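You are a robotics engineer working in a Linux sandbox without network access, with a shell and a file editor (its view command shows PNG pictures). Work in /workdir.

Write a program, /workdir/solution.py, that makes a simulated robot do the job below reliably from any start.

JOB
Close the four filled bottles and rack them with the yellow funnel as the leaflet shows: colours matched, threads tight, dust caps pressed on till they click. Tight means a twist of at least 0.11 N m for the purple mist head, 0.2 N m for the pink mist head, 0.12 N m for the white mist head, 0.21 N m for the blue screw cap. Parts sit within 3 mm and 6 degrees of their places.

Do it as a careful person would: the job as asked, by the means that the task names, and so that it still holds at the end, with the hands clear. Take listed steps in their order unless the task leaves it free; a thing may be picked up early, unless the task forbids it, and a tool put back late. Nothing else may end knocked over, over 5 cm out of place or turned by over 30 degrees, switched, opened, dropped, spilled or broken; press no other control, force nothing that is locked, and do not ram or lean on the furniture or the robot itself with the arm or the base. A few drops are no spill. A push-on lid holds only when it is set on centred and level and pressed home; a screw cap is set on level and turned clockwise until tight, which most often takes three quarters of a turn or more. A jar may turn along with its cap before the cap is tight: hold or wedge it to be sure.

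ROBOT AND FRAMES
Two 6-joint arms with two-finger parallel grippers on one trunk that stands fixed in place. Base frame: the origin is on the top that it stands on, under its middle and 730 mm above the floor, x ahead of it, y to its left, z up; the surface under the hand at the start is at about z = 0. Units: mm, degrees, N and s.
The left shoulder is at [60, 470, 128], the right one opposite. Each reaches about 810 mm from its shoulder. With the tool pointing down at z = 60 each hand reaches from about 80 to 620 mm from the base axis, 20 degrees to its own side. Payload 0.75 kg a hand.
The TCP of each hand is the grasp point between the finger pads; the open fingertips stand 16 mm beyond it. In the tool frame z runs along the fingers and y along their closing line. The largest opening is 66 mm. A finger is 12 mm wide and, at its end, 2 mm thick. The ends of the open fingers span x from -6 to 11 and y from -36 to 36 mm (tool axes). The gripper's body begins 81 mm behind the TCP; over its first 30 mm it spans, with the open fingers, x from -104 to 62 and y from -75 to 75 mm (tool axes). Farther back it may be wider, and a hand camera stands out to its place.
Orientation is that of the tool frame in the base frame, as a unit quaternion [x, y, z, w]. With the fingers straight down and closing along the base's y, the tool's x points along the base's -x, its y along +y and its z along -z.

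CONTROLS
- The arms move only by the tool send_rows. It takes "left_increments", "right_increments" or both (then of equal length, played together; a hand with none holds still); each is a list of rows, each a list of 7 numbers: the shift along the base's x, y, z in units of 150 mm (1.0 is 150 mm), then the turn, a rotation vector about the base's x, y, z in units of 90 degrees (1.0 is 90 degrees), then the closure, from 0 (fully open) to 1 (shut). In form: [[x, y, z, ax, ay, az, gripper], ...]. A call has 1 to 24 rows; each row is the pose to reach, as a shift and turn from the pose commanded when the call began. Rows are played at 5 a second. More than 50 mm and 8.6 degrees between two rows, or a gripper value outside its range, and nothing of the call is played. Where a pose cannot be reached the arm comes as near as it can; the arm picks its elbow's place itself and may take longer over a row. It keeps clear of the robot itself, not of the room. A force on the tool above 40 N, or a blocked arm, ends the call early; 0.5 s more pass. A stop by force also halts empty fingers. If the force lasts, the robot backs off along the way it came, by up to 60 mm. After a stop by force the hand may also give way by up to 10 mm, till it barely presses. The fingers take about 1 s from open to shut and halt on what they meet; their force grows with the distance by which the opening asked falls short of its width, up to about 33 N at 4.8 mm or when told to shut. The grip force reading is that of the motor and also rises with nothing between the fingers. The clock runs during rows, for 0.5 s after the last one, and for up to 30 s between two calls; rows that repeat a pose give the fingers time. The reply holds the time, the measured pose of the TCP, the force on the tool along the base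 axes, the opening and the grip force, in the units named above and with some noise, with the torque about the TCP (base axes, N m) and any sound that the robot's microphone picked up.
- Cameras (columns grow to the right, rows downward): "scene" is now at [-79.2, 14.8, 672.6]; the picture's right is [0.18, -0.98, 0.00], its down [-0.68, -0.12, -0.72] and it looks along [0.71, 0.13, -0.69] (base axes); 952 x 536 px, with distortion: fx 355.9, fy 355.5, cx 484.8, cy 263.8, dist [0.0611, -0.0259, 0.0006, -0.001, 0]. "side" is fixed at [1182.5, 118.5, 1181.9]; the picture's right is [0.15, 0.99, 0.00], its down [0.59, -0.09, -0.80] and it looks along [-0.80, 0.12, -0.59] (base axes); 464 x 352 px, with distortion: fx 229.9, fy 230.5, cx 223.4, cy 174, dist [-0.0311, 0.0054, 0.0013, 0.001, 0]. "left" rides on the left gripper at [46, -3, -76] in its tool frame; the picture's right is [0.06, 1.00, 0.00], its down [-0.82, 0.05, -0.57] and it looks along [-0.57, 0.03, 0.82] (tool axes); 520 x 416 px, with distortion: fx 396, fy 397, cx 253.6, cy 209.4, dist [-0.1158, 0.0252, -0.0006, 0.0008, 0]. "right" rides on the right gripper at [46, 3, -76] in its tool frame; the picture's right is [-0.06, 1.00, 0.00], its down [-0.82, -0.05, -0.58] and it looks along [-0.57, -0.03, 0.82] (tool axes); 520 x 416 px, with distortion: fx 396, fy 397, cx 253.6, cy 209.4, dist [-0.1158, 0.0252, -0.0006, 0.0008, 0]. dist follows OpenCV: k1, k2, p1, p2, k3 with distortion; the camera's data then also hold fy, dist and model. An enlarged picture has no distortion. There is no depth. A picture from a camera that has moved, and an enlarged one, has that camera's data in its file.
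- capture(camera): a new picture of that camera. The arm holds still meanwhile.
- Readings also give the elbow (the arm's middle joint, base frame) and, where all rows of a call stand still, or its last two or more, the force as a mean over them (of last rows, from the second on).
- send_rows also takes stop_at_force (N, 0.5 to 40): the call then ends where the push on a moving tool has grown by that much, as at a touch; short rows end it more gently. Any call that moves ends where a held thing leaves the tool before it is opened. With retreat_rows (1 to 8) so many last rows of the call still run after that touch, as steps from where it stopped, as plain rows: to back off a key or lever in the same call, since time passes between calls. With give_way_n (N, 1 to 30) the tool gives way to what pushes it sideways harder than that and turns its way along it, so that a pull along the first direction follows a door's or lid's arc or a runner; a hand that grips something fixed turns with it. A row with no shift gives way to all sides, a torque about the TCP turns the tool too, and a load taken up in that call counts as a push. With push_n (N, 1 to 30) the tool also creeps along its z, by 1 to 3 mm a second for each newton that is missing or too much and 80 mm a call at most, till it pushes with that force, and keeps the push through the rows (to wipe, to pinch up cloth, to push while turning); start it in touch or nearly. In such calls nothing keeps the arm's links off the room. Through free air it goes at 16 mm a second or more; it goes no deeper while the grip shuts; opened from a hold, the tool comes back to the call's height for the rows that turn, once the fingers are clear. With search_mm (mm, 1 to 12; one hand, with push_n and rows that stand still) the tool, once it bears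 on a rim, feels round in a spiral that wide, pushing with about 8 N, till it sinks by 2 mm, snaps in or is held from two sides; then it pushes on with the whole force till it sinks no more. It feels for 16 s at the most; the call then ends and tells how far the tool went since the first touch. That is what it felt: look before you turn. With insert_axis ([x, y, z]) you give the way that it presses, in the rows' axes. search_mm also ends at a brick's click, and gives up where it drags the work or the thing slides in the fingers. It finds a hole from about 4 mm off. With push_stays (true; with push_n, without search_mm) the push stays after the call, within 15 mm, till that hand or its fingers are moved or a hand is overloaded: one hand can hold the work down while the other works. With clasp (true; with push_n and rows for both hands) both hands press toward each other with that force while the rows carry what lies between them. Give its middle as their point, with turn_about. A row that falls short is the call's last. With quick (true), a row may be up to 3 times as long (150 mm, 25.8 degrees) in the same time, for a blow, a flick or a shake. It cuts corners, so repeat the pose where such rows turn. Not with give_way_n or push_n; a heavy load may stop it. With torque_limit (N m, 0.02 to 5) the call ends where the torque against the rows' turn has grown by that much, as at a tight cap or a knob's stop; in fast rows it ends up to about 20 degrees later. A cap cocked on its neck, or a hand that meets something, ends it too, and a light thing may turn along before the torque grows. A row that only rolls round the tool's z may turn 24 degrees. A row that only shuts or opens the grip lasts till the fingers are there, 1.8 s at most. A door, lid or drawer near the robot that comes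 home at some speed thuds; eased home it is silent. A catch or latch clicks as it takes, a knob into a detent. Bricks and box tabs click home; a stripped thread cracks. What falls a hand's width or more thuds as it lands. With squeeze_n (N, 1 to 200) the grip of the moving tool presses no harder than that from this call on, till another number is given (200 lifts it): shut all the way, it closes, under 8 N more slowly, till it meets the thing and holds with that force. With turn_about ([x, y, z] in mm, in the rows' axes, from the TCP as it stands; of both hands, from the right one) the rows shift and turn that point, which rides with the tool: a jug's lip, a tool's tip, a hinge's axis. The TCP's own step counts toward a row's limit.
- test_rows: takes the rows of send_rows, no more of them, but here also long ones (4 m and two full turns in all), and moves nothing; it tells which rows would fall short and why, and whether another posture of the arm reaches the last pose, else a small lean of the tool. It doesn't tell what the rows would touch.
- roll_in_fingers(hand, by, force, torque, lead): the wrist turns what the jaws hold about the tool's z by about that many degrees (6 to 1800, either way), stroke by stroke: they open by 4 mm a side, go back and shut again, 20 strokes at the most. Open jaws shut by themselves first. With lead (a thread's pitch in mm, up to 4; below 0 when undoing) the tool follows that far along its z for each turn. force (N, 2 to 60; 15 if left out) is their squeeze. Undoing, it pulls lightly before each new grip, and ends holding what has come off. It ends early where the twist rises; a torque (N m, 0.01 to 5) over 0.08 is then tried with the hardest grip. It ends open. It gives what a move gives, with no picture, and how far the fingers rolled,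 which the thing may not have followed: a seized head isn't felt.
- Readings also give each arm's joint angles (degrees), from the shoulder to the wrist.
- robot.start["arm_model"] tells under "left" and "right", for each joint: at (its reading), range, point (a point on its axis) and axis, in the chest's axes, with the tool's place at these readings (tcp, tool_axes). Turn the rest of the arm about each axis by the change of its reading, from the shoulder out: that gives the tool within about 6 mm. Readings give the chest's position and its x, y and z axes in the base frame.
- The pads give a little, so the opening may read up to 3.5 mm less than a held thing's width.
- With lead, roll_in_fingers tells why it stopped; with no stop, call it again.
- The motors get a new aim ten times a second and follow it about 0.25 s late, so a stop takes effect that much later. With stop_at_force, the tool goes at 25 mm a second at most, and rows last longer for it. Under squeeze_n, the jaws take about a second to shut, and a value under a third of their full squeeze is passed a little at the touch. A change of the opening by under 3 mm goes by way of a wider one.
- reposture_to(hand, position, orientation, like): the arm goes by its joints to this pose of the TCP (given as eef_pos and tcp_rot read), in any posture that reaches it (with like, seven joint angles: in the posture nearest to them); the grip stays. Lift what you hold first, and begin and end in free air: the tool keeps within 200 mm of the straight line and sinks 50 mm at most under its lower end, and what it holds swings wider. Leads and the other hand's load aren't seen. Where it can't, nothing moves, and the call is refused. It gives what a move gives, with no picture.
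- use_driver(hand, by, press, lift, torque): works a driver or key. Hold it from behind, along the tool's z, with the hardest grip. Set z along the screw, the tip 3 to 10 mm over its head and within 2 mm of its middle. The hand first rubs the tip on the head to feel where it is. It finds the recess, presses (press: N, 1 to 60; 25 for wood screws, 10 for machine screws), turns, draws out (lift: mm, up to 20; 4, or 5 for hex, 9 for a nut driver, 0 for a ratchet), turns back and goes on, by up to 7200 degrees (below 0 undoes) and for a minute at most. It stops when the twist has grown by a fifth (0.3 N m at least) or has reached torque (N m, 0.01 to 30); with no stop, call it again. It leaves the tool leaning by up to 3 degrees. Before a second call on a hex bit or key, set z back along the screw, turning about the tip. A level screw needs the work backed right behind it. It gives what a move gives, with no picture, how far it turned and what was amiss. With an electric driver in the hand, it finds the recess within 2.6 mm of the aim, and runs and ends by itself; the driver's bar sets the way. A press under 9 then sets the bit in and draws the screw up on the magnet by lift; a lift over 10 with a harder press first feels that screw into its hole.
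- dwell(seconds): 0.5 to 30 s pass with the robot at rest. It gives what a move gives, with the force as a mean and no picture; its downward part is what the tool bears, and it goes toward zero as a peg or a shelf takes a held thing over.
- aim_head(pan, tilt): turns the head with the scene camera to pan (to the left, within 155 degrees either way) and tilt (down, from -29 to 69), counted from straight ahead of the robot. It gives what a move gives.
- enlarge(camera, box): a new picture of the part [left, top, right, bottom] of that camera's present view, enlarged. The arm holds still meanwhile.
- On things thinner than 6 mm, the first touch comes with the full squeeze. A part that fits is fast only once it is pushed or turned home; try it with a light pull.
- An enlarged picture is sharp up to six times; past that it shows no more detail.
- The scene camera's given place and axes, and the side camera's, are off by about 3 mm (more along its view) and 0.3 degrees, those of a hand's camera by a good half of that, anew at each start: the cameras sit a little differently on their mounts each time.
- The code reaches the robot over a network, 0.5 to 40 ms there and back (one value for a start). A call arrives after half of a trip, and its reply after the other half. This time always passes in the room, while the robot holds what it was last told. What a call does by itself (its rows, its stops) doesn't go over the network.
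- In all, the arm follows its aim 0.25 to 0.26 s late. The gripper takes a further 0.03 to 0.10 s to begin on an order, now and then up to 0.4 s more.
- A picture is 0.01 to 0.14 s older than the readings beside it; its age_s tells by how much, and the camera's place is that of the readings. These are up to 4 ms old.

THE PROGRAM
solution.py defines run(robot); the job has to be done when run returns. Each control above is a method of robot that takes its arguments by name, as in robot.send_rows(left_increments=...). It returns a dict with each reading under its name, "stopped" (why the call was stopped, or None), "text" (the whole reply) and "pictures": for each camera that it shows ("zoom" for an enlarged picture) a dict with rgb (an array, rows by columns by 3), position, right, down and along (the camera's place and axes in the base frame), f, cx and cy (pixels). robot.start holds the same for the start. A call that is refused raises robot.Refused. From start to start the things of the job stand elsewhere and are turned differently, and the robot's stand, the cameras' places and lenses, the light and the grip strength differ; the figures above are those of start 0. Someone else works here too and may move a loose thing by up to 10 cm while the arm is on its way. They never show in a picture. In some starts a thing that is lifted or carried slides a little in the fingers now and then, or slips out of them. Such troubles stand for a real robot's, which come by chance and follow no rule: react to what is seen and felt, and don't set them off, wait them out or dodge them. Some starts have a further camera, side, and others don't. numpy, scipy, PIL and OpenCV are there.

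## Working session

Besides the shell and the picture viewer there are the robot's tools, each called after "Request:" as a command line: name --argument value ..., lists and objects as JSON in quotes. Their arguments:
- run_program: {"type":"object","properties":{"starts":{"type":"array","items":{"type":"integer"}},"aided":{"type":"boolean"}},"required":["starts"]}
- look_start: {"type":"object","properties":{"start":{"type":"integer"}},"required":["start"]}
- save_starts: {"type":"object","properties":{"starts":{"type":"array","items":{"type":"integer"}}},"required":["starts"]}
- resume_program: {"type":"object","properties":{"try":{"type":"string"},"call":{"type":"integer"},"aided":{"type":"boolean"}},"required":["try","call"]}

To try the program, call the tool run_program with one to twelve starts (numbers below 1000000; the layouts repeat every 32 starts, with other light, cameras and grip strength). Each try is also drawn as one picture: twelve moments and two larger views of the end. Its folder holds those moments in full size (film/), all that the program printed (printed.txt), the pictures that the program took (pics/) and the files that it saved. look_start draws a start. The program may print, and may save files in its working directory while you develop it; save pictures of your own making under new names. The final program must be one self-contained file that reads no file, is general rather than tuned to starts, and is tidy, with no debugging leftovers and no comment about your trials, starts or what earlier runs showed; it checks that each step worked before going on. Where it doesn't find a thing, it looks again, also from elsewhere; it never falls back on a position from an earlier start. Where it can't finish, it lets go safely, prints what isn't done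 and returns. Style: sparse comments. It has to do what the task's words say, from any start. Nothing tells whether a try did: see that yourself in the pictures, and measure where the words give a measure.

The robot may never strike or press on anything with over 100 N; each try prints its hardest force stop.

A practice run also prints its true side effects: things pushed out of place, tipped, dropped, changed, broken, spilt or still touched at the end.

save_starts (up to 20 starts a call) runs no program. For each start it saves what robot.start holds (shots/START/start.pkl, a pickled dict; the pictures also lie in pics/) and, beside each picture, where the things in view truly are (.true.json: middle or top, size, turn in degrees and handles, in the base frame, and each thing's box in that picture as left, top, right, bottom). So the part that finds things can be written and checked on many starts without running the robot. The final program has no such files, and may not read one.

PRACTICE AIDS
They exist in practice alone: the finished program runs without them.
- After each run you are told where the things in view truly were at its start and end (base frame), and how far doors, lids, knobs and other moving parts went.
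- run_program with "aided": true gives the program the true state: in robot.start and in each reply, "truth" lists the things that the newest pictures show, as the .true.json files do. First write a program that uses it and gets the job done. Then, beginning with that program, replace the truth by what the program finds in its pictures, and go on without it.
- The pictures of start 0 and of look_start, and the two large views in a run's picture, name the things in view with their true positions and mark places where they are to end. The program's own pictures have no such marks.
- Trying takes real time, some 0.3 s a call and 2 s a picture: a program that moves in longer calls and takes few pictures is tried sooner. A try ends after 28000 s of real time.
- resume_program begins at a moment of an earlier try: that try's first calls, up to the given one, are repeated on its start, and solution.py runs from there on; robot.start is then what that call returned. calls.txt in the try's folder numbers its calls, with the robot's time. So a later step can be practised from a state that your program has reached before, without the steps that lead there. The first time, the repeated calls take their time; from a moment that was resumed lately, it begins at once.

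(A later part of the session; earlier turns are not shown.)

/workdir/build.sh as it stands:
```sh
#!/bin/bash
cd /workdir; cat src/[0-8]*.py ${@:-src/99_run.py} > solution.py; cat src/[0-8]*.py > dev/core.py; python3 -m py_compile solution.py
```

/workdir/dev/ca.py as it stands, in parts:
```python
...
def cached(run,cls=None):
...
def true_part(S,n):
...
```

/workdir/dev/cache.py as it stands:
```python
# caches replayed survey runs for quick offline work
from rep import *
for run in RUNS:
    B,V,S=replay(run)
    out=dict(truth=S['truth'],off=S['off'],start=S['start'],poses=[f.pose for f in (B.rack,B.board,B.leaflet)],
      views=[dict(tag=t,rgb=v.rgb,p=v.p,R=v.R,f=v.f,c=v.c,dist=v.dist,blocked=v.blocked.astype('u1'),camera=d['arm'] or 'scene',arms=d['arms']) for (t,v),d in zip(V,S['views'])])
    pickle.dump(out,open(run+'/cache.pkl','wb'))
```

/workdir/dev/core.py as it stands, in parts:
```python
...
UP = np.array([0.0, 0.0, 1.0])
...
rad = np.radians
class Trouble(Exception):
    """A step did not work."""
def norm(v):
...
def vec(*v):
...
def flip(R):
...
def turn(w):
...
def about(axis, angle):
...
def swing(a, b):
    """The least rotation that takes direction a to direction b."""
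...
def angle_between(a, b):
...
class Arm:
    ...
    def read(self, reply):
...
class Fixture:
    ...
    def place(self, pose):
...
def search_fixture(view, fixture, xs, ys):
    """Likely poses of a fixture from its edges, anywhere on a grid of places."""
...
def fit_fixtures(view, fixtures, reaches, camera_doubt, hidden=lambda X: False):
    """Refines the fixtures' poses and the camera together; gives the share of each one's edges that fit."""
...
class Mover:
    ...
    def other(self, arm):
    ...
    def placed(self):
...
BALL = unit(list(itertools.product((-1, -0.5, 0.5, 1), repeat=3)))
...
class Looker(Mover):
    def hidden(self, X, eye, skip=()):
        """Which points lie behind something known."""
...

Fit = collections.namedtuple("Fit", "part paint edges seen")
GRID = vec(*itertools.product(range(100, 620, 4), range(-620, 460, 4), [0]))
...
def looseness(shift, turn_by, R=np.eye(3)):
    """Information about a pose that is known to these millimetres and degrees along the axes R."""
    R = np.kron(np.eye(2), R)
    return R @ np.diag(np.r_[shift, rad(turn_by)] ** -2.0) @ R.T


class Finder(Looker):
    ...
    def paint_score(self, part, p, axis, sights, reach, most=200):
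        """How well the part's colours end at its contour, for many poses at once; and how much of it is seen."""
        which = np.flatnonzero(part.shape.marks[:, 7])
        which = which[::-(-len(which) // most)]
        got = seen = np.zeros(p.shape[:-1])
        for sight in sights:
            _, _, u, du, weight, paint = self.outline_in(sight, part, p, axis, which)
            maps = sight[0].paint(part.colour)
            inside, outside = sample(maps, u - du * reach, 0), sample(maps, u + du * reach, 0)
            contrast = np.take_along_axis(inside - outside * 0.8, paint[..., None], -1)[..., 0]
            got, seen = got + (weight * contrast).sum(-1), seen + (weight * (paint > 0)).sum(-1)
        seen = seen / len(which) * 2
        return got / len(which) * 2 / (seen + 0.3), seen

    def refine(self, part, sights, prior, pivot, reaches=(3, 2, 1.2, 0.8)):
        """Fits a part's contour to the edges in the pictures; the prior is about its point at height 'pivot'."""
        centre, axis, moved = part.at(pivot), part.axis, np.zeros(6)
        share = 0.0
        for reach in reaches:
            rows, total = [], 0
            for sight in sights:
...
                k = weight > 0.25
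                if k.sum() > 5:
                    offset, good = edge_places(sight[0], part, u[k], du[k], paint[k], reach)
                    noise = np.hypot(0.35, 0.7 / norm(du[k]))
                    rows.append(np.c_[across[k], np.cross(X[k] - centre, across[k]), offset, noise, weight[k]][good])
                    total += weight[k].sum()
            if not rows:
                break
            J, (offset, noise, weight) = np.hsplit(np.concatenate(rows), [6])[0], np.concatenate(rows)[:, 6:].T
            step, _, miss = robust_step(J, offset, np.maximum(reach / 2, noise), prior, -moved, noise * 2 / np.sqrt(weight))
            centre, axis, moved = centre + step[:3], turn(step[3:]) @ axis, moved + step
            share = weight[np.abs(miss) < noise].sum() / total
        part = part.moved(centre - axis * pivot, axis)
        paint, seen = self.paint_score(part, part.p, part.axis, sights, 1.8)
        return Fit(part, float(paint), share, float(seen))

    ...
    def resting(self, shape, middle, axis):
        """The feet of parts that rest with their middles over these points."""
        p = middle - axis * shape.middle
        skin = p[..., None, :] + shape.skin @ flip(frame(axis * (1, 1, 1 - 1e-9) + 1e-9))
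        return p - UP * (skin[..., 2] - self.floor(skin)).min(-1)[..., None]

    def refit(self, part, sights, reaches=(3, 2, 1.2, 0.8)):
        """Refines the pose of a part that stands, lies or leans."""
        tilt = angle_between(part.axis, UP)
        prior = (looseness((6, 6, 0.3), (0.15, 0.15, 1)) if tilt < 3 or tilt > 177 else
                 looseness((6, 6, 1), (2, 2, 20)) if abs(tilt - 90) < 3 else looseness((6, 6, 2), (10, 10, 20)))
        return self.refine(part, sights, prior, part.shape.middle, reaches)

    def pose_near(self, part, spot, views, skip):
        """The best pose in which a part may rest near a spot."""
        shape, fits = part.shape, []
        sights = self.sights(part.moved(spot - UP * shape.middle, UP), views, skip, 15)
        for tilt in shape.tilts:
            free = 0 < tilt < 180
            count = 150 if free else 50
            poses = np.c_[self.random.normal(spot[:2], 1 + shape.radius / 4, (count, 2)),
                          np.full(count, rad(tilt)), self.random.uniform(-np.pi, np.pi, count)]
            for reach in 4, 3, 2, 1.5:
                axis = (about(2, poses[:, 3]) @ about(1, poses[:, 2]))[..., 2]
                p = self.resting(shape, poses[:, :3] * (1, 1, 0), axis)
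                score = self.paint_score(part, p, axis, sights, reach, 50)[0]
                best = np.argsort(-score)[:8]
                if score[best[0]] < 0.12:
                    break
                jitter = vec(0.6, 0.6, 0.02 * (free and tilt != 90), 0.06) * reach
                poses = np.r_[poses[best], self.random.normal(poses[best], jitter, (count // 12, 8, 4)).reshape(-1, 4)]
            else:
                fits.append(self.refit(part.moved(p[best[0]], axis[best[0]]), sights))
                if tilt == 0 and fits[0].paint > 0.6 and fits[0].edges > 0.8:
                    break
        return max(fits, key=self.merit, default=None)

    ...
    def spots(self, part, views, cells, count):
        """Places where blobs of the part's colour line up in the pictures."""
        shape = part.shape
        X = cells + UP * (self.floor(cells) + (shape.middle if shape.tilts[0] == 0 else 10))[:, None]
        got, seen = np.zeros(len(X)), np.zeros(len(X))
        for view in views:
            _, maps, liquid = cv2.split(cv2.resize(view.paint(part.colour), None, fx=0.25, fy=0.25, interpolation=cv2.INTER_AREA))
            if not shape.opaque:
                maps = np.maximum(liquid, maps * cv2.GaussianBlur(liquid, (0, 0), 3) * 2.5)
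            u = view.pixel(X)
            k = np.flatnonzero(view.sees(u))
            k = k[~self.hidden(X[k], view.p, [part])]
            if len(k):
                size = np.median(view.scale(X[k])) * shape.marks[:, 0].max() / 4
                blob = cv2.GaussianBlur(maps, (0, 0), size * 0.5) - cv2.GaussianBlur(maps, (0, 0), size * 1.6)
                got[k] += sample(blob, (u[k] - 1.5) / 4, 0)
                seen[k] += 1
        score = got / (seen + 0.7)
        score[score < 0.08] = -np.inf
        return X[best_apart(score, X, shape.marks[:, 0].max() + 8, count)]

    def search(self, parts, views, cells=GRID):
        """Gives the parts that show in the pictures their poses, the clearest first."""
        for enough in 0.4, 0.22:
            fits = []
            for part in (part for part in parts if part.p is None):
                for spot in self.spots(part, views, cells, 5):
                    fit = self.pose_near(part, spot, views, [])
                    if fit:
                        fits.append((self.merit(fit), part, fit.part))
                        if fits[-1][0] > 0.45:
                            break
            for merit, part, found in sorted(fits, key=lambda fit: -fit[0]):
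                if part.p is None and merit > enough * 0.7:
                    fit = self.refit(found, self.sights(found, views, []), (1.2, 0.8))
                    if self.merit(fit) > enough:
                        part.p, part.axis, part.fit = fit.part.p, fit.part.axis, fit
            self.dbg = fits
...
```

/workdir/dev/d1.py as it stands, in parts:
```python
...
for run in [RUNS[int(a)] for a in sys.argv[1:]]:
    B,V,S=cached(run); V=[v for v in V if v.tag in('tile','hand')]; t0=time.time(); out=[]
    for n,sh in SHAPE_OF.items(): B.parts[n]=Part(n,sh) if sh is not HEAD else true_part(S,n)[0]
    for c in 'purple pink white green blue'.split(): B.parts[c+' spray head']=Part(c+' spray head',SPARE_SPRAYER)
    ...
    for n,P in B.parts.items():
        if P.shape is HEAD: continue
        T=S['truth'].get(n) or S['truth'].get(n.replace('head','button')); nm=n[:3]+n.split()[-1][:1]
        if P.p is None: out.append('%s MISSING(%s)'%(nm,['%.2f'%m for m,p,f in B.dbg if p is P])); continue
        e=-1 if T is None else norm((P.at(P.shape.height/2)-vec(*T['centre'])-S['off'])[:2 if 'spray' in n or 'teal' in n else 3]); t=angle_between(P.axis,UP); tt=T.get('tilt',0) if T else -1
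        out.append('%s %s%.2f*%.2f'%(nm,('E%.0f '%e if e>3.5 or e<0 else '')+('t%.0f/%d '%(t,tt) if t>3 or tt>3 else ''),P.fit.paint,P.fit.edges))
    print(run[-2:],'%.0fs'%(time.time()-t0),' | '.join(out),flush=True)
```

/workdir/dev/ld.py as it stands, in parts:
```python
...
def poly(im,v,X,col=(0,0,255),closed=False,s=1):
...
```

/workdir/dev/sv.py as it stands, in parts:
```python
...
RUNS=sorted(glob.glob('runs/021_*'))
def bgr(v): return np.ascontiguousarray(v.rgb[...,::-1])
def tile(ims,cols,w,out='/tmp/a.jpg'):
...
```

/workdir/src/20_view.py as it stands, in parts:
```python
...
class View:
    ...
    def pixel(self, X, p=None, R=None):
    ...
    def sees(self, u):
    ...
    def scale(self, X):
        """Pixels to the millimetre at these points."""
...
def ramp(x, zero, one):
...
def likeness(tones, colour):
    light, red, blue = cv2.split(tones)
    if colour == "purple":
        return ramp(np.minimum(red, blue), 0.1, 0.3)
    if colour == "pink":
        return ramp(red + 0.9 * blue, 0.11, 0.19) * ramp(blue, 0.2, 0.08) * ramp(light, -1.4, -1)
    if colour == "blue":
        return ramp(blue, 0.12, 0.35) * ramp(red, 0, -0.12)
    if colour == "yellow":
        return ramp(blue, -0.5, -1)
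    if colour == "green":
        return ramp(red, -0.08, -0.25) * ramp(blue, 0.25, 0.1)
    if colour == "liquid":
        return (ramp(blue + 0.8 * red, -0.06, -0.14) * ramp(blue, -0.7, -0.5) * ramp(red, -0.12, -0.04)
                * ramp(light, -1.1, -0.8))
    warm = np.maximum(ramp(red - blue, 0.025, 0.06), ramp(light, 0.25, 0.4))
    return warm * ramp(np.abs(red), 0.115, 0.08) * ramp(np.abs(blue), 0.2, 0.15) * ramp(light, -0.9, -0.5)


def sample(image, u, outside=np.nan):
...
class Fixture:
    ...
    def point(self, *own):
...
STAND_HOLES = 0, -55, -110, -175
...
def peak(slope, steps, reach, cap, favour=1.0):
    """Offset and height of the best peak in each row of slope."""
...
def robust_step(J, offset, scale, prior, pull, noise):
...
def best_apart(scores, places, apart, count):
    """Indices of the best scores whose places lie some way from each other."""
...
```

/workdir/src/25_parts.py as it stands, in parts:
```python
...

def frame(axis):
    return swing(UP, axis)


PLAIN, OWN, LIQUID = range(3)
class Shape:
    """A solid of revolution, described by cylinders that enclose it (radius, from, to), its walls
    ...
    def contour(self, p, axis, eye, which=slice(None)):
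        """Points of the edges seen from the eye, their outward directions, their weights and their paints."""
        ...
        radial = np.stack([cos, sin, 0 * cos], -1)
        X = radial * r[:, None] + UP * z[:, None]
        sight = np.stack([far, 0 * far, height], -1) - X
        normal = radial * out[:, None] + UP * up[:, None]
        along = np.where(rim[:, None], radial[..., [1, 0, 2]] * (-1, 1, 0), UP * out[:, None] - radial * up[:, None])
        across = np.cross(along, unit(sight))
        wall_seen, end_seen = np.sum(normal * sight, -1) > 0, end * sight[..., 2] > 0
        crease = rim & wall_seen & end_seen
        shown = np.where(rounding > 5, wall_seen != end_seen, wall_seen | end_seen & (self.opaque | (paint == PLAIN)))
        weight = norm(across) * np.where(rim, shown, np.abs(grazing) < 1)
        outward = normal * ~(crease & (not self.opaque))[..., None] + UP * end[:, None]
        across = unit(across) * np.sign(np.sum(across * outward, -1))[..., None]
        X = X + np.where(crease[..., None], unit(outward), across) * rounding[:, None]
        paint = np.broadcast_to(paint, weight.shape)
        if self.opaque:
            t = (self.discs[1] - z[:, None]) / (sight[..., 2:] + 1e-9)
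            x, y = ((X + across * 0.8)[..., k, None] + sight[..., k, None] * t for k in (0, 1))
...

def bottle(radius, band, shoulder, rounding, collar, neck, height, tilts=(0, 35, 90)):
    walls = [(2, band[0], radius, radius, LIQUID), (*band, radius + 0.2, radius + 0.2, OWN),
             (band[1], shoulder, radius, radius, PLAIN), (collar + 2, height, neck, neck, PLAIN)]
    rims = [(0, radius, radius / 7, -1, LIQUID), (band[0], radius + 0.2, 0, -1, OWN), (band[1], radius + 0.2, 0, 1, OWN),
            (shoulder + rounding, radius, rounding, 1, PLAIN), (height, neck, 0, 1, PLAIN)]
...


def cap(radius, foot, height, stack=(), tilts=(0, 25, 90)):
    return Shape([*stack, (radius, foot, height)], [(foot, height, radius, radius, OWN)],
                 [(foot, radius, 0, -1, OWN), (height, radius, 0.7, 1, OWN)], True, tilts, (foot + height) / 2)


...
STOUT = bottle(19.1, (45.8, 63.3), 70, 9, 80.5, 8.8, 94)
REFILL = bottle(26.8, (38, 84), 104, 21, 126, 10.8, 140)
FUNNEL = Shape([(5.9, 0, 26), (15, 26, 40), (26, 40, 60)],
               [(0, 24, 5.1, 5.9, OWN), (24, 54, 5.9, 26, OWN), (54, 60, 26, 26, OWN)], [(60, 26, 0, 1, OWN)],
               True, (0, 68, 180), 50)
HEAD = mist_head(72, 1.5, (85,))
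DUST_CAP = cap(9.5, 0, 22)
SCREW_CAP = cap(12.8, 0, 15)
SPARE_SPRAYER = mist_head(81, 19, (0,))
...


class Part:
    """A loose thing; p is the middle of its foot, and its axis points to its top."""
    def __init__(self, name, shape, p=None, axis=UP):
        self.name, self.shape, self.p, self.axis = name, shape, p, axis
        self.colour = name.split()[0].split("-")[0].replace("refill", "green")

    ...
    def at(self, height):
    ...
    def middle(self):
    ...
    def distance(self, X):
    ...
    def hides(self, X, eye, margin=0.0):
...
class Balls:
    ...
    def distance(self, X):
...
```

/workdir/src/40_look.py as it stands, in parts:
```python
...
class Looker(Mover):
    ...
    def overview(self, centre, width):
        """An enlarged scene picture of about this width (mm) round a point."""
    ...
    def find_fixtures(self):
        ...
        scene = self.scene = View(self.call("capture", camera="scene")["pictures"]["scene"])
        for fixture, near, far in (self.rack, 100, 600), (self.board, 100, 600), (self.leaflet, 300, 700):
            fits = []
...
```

View /tmp/a.jpg

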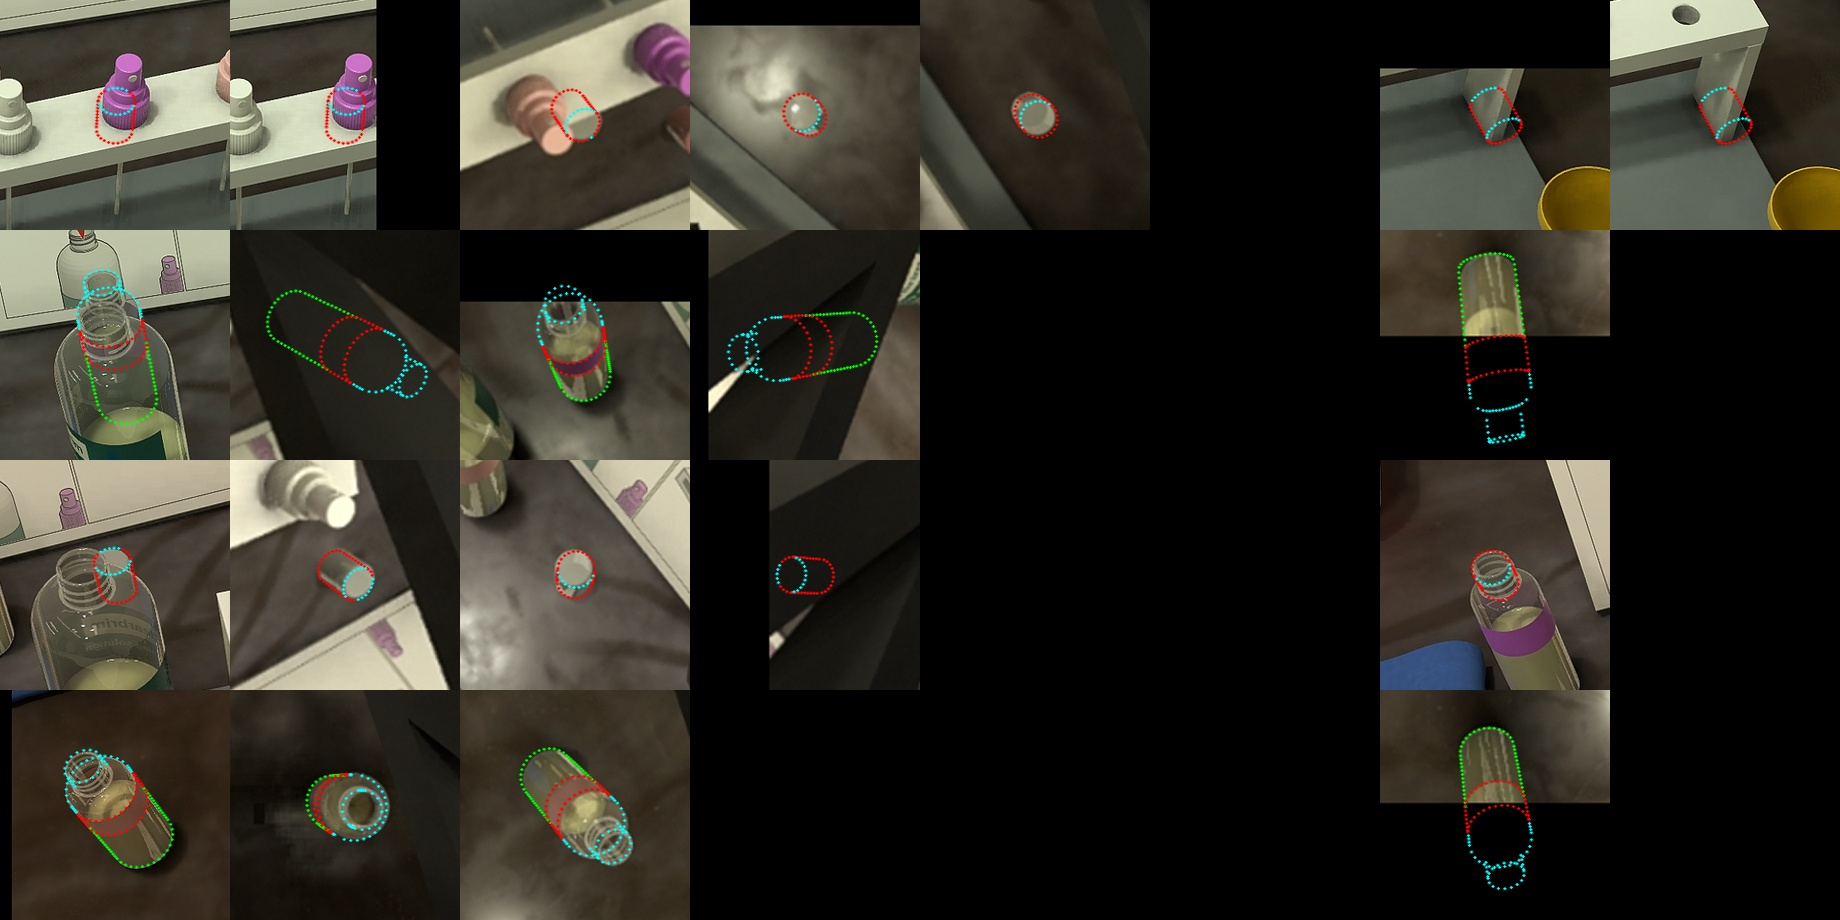

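```bash
cd /workdir && cat > src/45_find.py <<'E'
# ---------------------------------------------------------------- finding the parts

Fit = collections.namedtuple("Fit", "part paint edges seen")
GRID = vec(*itertools.product(range(100, 620, 4), range(-620, 460, 4), [0]))
HANGING = {HEAD: 22, FUNNEL: 68}
SURE, LIKELY = 0.45, 0.2


def edge_places(view, part, u, du, paint, reach):
    """Where (mm outward) the picture has an edge near each point of a contour, and how clear it is."""
    pixels = np.median(norm(du))
    reach = max(reach, 1.5 / pixels)
    count = min(int(reach * pixels / 0.6), 20) + 3
    steps = np.arange(-count, count + 1) * reach / (count - 3)
    U = u[:, None] + du[:, None] * steps[:, None]
    aside = du[:, None, ::-1] * (1, -1) * max(0.7, 1.5 / pixels)
    rgb = sample(view.soft, np.array([U - aside, U, U + aside])).mean(0)
    level = np.nan_to_num(rgb, nan=255).mean((1, 2))[:, None] + 20
    slope = norm(rgb[:, 3:-1] - rgb[:, 1:-3]) / level
    alike = sample(view.paint(part.colour), U, 0)[np.arange(len(u)), :, paint]
    favour = 0.3 + np.maximum(alike[:, :-4] - alike[:, 4:], 0)
    offset, height = peak(slope, steps[2:-2], reach * 0.8, 0.4, favour)
    return offset, ramp(height, 0.03, 0.1) * view.sees(u + du * offset[:, None])


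def looseness(shift, turn_by, R=np.eye(3)):
    """Information about a pose that is known to these millimetres and degrees along the axes R."""
    R = np.kron(np.eye(2), R)
    return R @ np.diag(np.r_[shift, rad(turn_by)] ** -2.0) @ R.T


def backed(X, eye, part, things):
    """Which points lie in line with a known thing of the part's colour."""
    far = X + (X - eye) * np.clip((X[..., 2:] - 9) / (eye[2] - X[..., 2:]), 0, 1)
    over = np.zeros(X.shape[:-1], bool)
    for thing in things:
        loose = isinstance(thing, Part)
        if loose and thing.colour == part.colour or part.colour == "white" and not (loose and thing.shape in PLAIN_SHAPES):
            over |= thing.hides(far, eye, 0.5)
    return over


class Finder(Looker):
    def neighbours(self, part):
        return self.fixtures + [self.leaflet] + [other for other in self.placed() if other.name != part.name]

    def sights(self, part, views, spread=0.0):
        """The views that show some of a part, each with the known things in line with it."""
        centre, size = part.at(part.shape.height / 2), part.shape.height / 2 + part.shape.radius + spread
        probes = part.middle() + BALL[::3] * part.shape.radius
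        return [(view, [thing for thing in self.neighbours(part) if thing.hides(2 * centre - view.p, view.p, size)])
                for view in views if view.sees(view.pixel(probes)).any()]

    def outline_in(self, sight, part, p, axis, which=slice(None)):
        view, things = sight
        X, across, weight, paint = part.shape.contour(p, axis, view.p, which)
        u = view.pixel(X)
        weight = weight * view.sees(u)
        live = weight > 0
        for thing in things:
            weight[live] *= ~thing.hides(X[live], view.p, 1.0 if isinstance(thing, Part) else -1.0)
        return X, across, u, view.pixel(X + across) - u, weight, paint

    def paint_score(self, part, p, axis, sights, reach, most=200):
        """How well the part's colours end at its contour, for many poses at once; and how much of it is seen."""
        which = np.flatnonzero(part.shape.marks[:, 7])
        which = which[::-(-len(which) // most)]
        paints = np.unique(part.shape.marks[which, 7])
        got = seen = np.zeros(p.shape[:-1] + paints.shape)
        for view, things in sights:
            X, _, u, du, weight, paint = self.outline_in((view, things), part, p, axis, which)
            both = np.array([u - du * reach, u + du * reach])
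            inside, outside = np.take_along_axis(sample(view.paint(part.colour), both, 0), paint[None, ..., None], -1)[..., 0]
            if part.colour == "white":
                outside = outside * ramp(np.abs(np.subtract(*sample(view.tones, both, 0)[..., 0])), 0.4, 0.1)
            contrast = np.where(backed(X, view.p, part, things) & (paint == OWN), inside * 0.3, inside - outside * 0.8)
            weight = weight[..., None] * (paint[..., None] == paints) / len(which) * 2
            got, seen = got + (weight * contrast[..., None]).sum(-2), seen + weight.sum(-2)
        score = np.maximum(got / (seen + 0.2 / len(paints)), 0.02).prod(-1) ** (1 / len(paints))
        return score * (1 if part.shape.opaque else 1.3), seen.sum(-1)

    def refine(self, part, sights, prior, pivot, reaches=(3, 2, 1.2, 0.8)):
        """Fits a part's contour to the edges in the pictures; the prior is about its point at height 'pivot'."""
        centre, axis, moved = part.at(pivot), part.axis, np.zeros(6)
        share = 0.0
        for reach in reaches:
            rows = []
            for sight in sights:
                X, across, u, du, weight, paint = self.outline_in(sight, part, centre - axis * pivot, axis)
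                k = weight > 0.25
                if k.sum() > 5:
                    offset, clear = edge_places(sight[0], part, u[k], du[k], paint[k], reach)
                    noise = np.hypot(0.35, 0.7 / norm(du[k]))
                    rows.append(np.c_[offset, noise, weight[k], clear, across[k], np.cross(X[k] - centre, across[k])])
            if not rows:
                break
            rows = np.concatenate(rows)
            offset, noise, weight, clear = rows[:, :4].T
            step, _, miss = robust_step(rows[:, 4:], offset, np.maximum(reach / 2, noise), prior, -moved,
                                        noise * 2 / np.sqrt(weight * clear + 1e-9))
            centre, axis, moved = centre + step[:3], turn(step[3:]) @ axis, moved + step
            share = np.sum(weight * clear * (np.abs(miss) < noise)) / weight.sum()
        part = part.moved(centre - axis * pivot, axis)
        paint, seen = self.paint_score(part, part.p, part.axis, sights, 1.8)
        return Fit(part, float(paint), share, float(seen))

    def floor(self, X):
        own = np.abs(self.board.own(X))
        return np.where((own[..., 0] < 75) & (own[..., 1] < 220), 8.0, 0.0)

    def resting(self, shape, middle, axis):
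        """The feet of parts that rest with their middles over these points."""
        p = middle - axis * shape.middle
        skin = p[..., None, :] + shape.skin @ flip(frame(axis))
        return p - UP * (skin[..., 2] - self.floor(skin)).min(-1)[..., None]

    def refit(self, part, sights, reaches=(3, 2, 1.2, 0.8)):
        """Refines the pose of a part that stands, lies or leans."""
        tilt = angle_between(part.axis, UP)
        prior = (looseness((6, 6, 0.3), (0.15, 0.15, 1)) if tilt < 3 or tilt > 177 else
                 looseness((6, 6, 1), (2, 2, 20)) if abs(tilt - 90) < 3 else looseness((6, 6, 2), (10, 10, 20)))
        return self.refine(part, sights, prior, part.shape.middle, reaches)

    def pose_near(self, part, spot, views):
        """The best pose in which a part may rest near a spot."""
        shape, fits = part.shape, []
        sights = self.sights(part.moved(spot - UP * shape.middle, UP), views, 15)
        for tilt in shape.tilts:
            free = 0 < tilt < 180
            count = 150 if free else 50
            poses = np.c_[self.random.normal(spot[:2], 1 + shape.radius / 4, (count, 2)),
                          np.full(count, rad(tilt)), self.random.uniform(-np.pi, np.pi, count)]
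            for reach, least in (4, 0.12), (3, 0.2), (2, 0.25), (1.5, 0.25):
                axis = (about(2, poses[:, 3]) @ about(1, poses[:, 2]))[..., 2]
                p = self.resting(shape, poses[:, :3] * (1, 1, 0), axis)
                score = self.paint_score(part, p, axis, sights, reach, 50)[0]
                best = np.argsort(-score)[:6]
                if score[best[0]] < least:
                    break
                jitter = vec(0.6, 0.6, 0.02 * (free and tilt != 90), 0.06) * reach
                poses = np.r_[poses[best], self.random.normal(poses[best], jitter, (count // 12, 6, 4)).reshape(-1, 4)]
            else:
                fits.append(self.refit(part.moved(p[best[0]], axis[best[0]]), sights))
                if tilt == 0 and fits[0].paint > 0.6 and fits[0].edges > 0.75:
                    break
        return max(fits, key=self.merit, default=None)

    def merit(self, fit):
        part = fit.part
        skin = part.p + part.shape.skin @ frame(part.axis).T
        if self.hangs(part):
            skin = skin[skin[:, 2] > 97]
        inside = min(thing.distance(skin).min() for thing in self.neighbours(part))
        upright = angle_between(part.axis, UP) < 3
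        return fit.paint * fit.edges * ramp(inside, -5, -2.5) * (1 if upright else 0.9)

    def hangs(self, part):
        return part.shape in HANGING and part.p[2] > 15 and abs(self.board.own(part.p)[0] - 40) < 10

    def spots(self, part, views, cells, count):
        """Places where blobs of the part's colour line up in the pictures."""
        shape = part.shape
        X = cells + UP * (self.floor(cells) + (shape.middle if shape.tilts[0] == 0 else 10))[:, None]
        got, seen = np.zeros(len(X)), np.zeros(len(X))
        for view in views:
            maps = view.paint(part.colour)
            if part.colour == "white":
                maps = maps * ramp(view.tones[..., :1], -0.7, 0.5)
            _, maps, liquid = cv2.split(cv2.resize(maps, None, fx=0.25, fy=0.25, interpolation=cv2.INTER_AREA))
            if not shape.opaque:
                maps = np.maximum(liquid, maps * cv2.GaussianBlur(liquid, (0, 0), 3) * 2.5)
            u = view.pixel(X)
            k = np.flatnonzero(view.sees(u))
            k = k[~self.hidden(X[k], view.p)]
            k = k[~backed(X[k], view.p, part, self.neighbours(part) if shape.opaque else [])]
            if len(k):
                size = np.median(view.scale(X[k])) * shape.marks[:, 0].max() / 4
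                blob = cv2.GaussianBlur(maps, (0, 0), size * 0.5) - cv2.GaussianBlur(maps, (0, 0), size * 1.6)
                got[k] += sample(blob, (u[k] - 1.5) / 4, 0)
                seen[k] += 1
        score = got / (seen + 0.7)
        score[score < 0.06] = -np.inf
        return X[best_apart(score, X, shape.marks[:, 0].max() + 8, count)]

    def candidates(self, part, views, cells):
        for y in STAND_HOLES if part.shape in HANGING else ():
            hanging = part.moved(self.board.point(40, y, HANGING[part.shape]), UP)
            if norm(cells - hanging.p).min() < 80:
                yield self.refit(hanging, self.sights(hanging, views))
        yield None
        for spot in self.spots(part, views, cells, 6):
            yield self.pose_near(part, spot, views)

    def search(self, parts, views, cells=GRID):
        """Gives the parts that show in the pictures their poses, the clearest first."""
        for enough in SURE, LIKELY:
            fits = []
            for part in (part for part in parts if part.p is None):
                best = 0
                for fit in self.candidates(part, views, cells):
                    if fit:
                        fits.append((self.merit(fit), part, fit.part))
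                        best = max(best, fits[-1][0])
                    if best > SURE or best > LIKELY and part.shape is HEAD and not fit:
                        break
            for merit, part, found in sorted(fits, key=lambda fit: -fit[0]):
                if part.p is None and merit > LIKELY * 0.7:
                    fit = self.refit(found, self.sights(found, views), (1.2, 0.8))
                    if self.merit(fit) > (LIKELY if self.hangs(found) else enough):
                        part.p, part.axis, part.merit = fit.part.p, fit.part.axis, self.merit(fit)
                        part.fit = fit
            self.dbg = fits
E
python3 - <<'E'
s=open('/workdir/src/25_parts.py').read()
s=s.replace('''def frame(axis):
    return swing(UP, axis)''','''def frame(axis):
    return swing(UP, axis + vec(1e-9, 0, 0))''')
s=s.replace('"refill", "green"','"refill", "label"').replace('''SUPPLY_BOTTLE = cap(13, 143, 163, [(32, 0, 143)], (0,))
''','''SUPPLY_BOTTLE = cap(13, 143, 163, [(32, 0, 143)], (0,))
PLAIN_SHAPES = FUNNEL, HEAD, DUST_CAP, SCREW_CAP
''')
s=s.replace('''.replace("refill", "label")
''','''.replace("refill", "label")
        self.merit = 0.0
''')
open('/workdir/src/25_parts.py','w').write(s)
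s=open('/workdir/src/20_view.py').read()
s=s.replace('''    if colour == "liquid":''','''    if colour == "label":
        return np.maximum(likeness(tones, "green"), likeness(tones, "liquid"))
    if colour == "liquid":''')
open('/workdir/src/20_view.py','w').write(s)
s=open('/workdir/dev/d1.py').read()
s=s.replace("('tile','hand')","('over','hand')").replace("Part(n,sh) if sh is not HEAD else true_part(S,n)[0]","Part(n,sh)").replace("        if P.shape is HEAD: continue\n","").replace("nm=n[:3]+n.split()[-1][:1]","nm=n[:3]+n.split()[-1][:1].upper()+'*'*('spray' in n)").replace("'%s %s%.2f*%.2f'","'%s %s%.0f*%.0f'").replace("P.fit.paint,P.fit.edges","P.fit.paint*100,P.fit.edges*100").replace("' | '.join","'|'.join")
open('/workdir/dev/d1.py','w').write(s)
E
./build.sh; ./py dev/d1.py 0 1 2 3 4 > /tmp/o1 2>&1 & ./py dev/d1.py 5 6 7 8 9 > /tmp/o2 2>&1; wait; cat /tmp/o1 /tmp/o2
```

```text
34 17s refB 44*65|purB MISSING([])|pinB 66*74|whiB 78*83|yelF 83*71|bluC 88*90|purH 91*79|pinH 88*73|whiH 33*77|purC 78*82|pinC 74*76|whiC 66*71|purH* 85*73|pinH* 85*87|whiH* 70*55|greH* 54*93|bluH* MISSING(['0.04', '0.04'])|teaC E81 40*55
36 18s refB 35*66|purB 52*75|pinB t32/33 86*83|whiB 64*67|yelF 83*78|bluC 92*83|purH 87*84|pinH 86*81|whiH 34*70|purC 81*86|pinC 79*83|whiC 73*89|purH* 83*74|pinH* 86*81|whiH* 77*83|greH* E4 70*85|bluH* MISSING(['0.03', '0.04', '0.01', '0.01', '0.05'])|teaC MISSING([])
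37 22s refB 40*64|purB 66*84|pinB 55*67|whiB 72*78|yelF 77*57|bluC t26/30 79*76|purH 90*79|pinH 76*74|whiH 35*69|purC 79*77|pinC t89/90 78*97|whiC 63*77|purH* 81*71|pinH* 86*85|whiH* 77*61|greH* 68*90|bluH* MISSING(['0.06', '0.05', '0.01', '0.01'])|teaC E83 43*63
43 15s refB 37*63|purB 62*69|pinB t38/39 78*78|whiB 64*87|yelF 85*71|bluC 80*85|purH 88*80|pinH 87*81|whiH 34*72|purC 81*80|pinC 84*84|whiC 59*81|purH* 84*83|pinH* 86*83|whiH* 79*75|greH* 68*88|bluH* MISSING(['0.03', '0.01', '0.04', '0.01'])|teaC MISSING([])
44 20s refB MISSING(['0.09', '0.19', '0.12', '0.09', '0.14', '0.04'])|purB 66*92|pinB 72*79|whiB 73*83|yelF 86*68|bluC 94*90|purH 91*85|pinH 84*83|whiH 35*75|purC t90/89 89*96|pinC 70*77|whiC MISSING(['0.13', '0.00', '0.00', '0.00', '0.00', '0.00'])|purH* 85*82|pinH* 86*82|whiH* 74*83|greH* MISSING(['0.00'])|bluH* MISSING(['0.04', '0.02'])|teaC E84 43*55
46 18s refB 46*70|purB 56*76|pinB 69*80|whiB 77*77|yelF 81*72|bluC t90/90 88*82|purH 91*85|pinH 76*82|whiH 34*77|purC 81*76|pinC 74*85|whiC t90/90 91*86|purH* 82*71|pinH* 80*83|whiH* 74*52|greH* 66*91|bluH* MISSING(['0.04', '0.05', '0.03', '0.01', '0.02'])|teaC MISSING(['0.00'])
50 17s refB 36*64|purB 73*87|pinB 52*81|whiB 47*77|yelF 85*68|bluC t23/25 93*83|purH 90*84|pinH 89*82|whiH 35*73|purC 81*93|pinC t91/90 84*77|whiC 67*81|purH* 85*79|pinH* 86*83|whiH* 73*66|greH* E4 68*86|bluH* MISSING(['0.04', '0.01', '0.04', '0.04'])|teaC MISSING([])
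56 25s refB 40*60|purB 59*76|pinB 56*71|whiB 55*79|yelF 85*81|bluC 81*88|purH 90*88|pinH 86*84|whiH 35*76|purC t91/90 82*81|pinC 86*85|whiC 66*75|purH* 85*85|pinH* 86*83|whiH* 75*59|greH* 70*88|bluH* MISSING(['0.03', '0.01', '0.04', '0.01'])|teaC MISSING(['0.08'])
59 14s refB 37*63|purB t38/39 82*81|pinB 65*70|whiB 68*70|yelF 78*74|bluC 91*93|purH 90*80|pinH 85*78|whiH 34*71|purC 79*79|pinC 82*95|whiC 88*91|purH* 79*71|pinH* 79*53|whiH* 77*78|greH* 66*86|bluH* MISSING(['0.06', '0.01', '0.04'])|teaC MISSING(['0.16'])
63 16s refB 32*70|purB 37*79|pinB 64*90|whiB t33/34 84*79|yelF 61*56|bluC 84*82|purH 87*78|pinH 68*76|whiH 36*70|purC 78*82|pinC 83*91|whiC t90/89 87*84|purH* 86*80|pinH* 82*76|whiH* 77*74|greH* 70*87|bluH* MISSING(['0.05', '0.03'])|teaC 59*61
```

```bash
cd /workdir && python3 - <<'E'
s=open('/workdir/src/25_parts.py').read()
a=s.index('def bottle('); b=s.index('def cap(')
s=s[:a]+'''def bottle(radius, band, shoulder, rounding, collar, neck, height, hem=OWN):
    wide = radius + 0.2
    walls = [(2, band[0], radius, radius, LIQUID), (*band, wide, wide, OWN),
             (band[1], shoulder, radius, radius, PLAIN), (collar + 2, height, neck, neck, PLAIN)]
    rims = [(0, radius, radius / 7, -1, LIQUID), (band[0], wide, 0, -1, hem), (band[1], wide, 0, 1, hem),
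            (shoulder + rounding, radius, rounding, 1, PLAIN), (height, neck, 0, 1, PLAIN)]
    return Shape([(radius, 0, collar - 3), (neck + 1, collar - 3, height)], walls, rims, False, (0, 35, 90), height / 3)


'''+s[b:]
s=s.replace('(self.opaque | (paint == PLAIN))','(self.opaque | (z > self.height - 1))').replace('126, 10.8, 140)','126, 10.8, 140, PLAIN)')
open('/workdir/src/25_parts.py','w').write(s)
E
./build.sh; cat > /tmp/a.py <<'E'
from ca import *
ims=[]
for run in RUNS:
    B,V,S=cached(run); P,t=true_part(S,'refill bottle'); V=[v for v in V if v.tag in('over','hand')]; F=B.refit(P,B.sights(P,V)); print('%.2f*%.2f'%F[1:3],end=' ')
    v=ldv(S['views'][0]); im=cv2.resize(bgr(v),None,fx=2,fy=2); L=B.leaflet
    poly(im,v,[L.point(x,y,0) for x,y in((0,-210),(0,210),(300,210),(300,-210))],closed=True,s=2); u=(v.pixel(L.point(150,0,0))*2).astype(int)
    ims.append(im[max(u[1]-170,0):,max(u[0]-260,0):][:380,:520])
tile(ims,5,390)
E
./py /tmp/a.py
```

```text
0.54*0.65 0.35*0.67 0.53*0.63 0.44*0.63 0.44*0.63 0.65*0.67 0.42*0.63 0.52*0.61 0.42*0.62 0.40*0.69 
```

View /tmp/a.jpg

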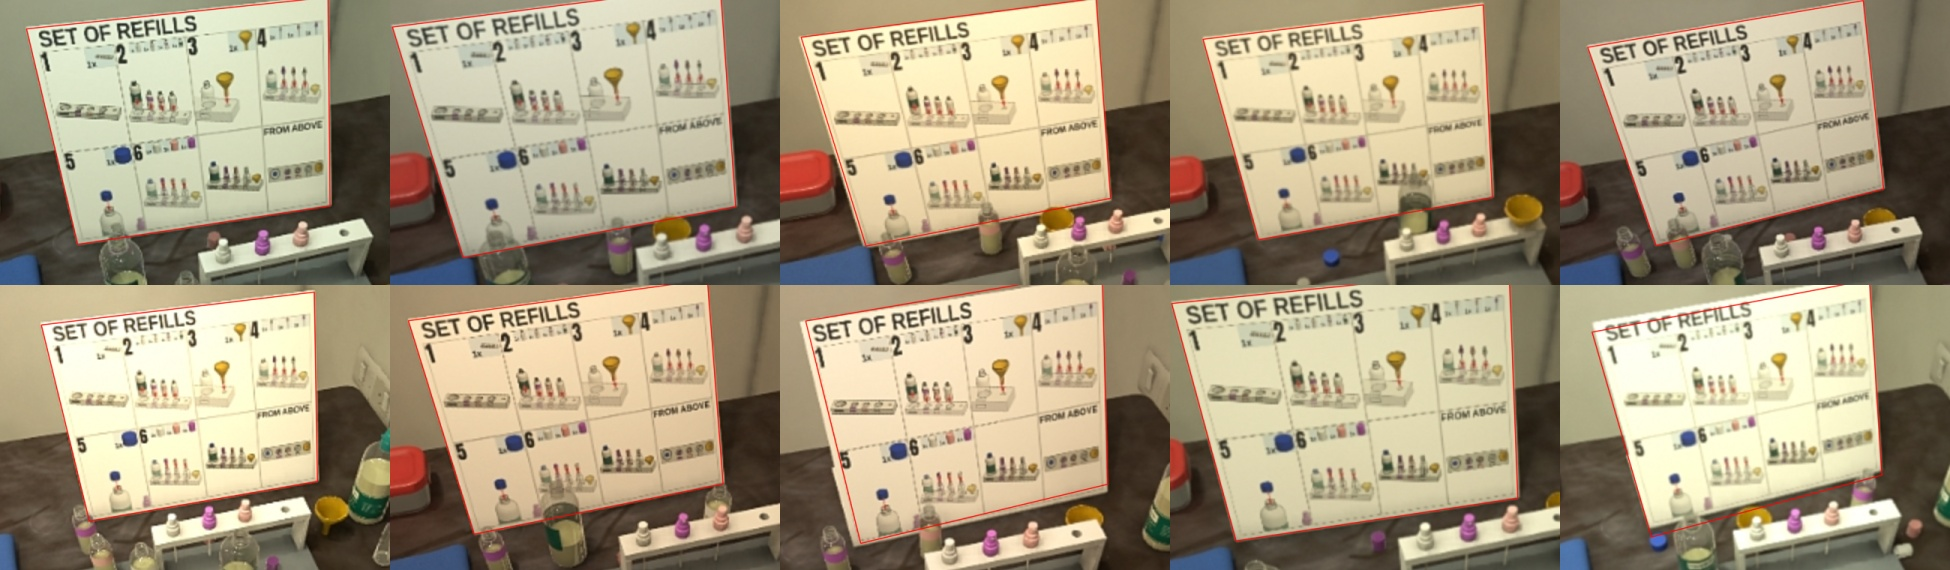

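```bash
cd /workdir && python3 - <<'E'
s=open('/workdir/src/40_look.py').read()
a=s.index('        for fixture, near, far in'); 
s=s[:a]+'''        for fixture in self.fixtures:
            self.find_fixture(scene, fixture, range(100, 600, 8))
        view = self.overview((self.rack.p + self.board.p) / 2 + (20, 0, 20), 800)
        fit_fixtures(view, self.fixtures, (10, 6, 3, 2, 2), 1)
        scene.p, scene.R = view.p, view.R
        scene.grey = cv2.morphologyEx(scene.grey, cv2.MORPH_CLOSE, np.ones((5, 5)))
        self.find_fixture(scene, self.leaflet, range(300, 700, 8))
        return view, 0

    def find_fixture(self, view, fixture, xs):
        fits = []
        for pose in search_fixture(view, fixture, xs, range(-450, 450, 8)):
            fixture.place(pose)
            fits.append((fit_fixtures(view, [fixture], (7, 7, 5, 3, 2), 0.01)[0], fixture.pose))
        share, pose = max(fits, key=lambda fit: fit[0])
        fixture.place(pose)
        if share < 0.3:
            raise Trouble("the rack, the stand or the leaflet is not in view")


'''
open('/workdir/src/40_look.py','w').write(s)
E
./build.sh; ./py dev/cache.py; ./py /tmp/a.py
```

```text
0.54*0.66 0.35*0.67 0.53*0.63 0.44*0.62 0.44*0.62 0.65*0.67 0.42*0.63 0.52*0.60 0.42*0.61 0.40*0.69 
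```

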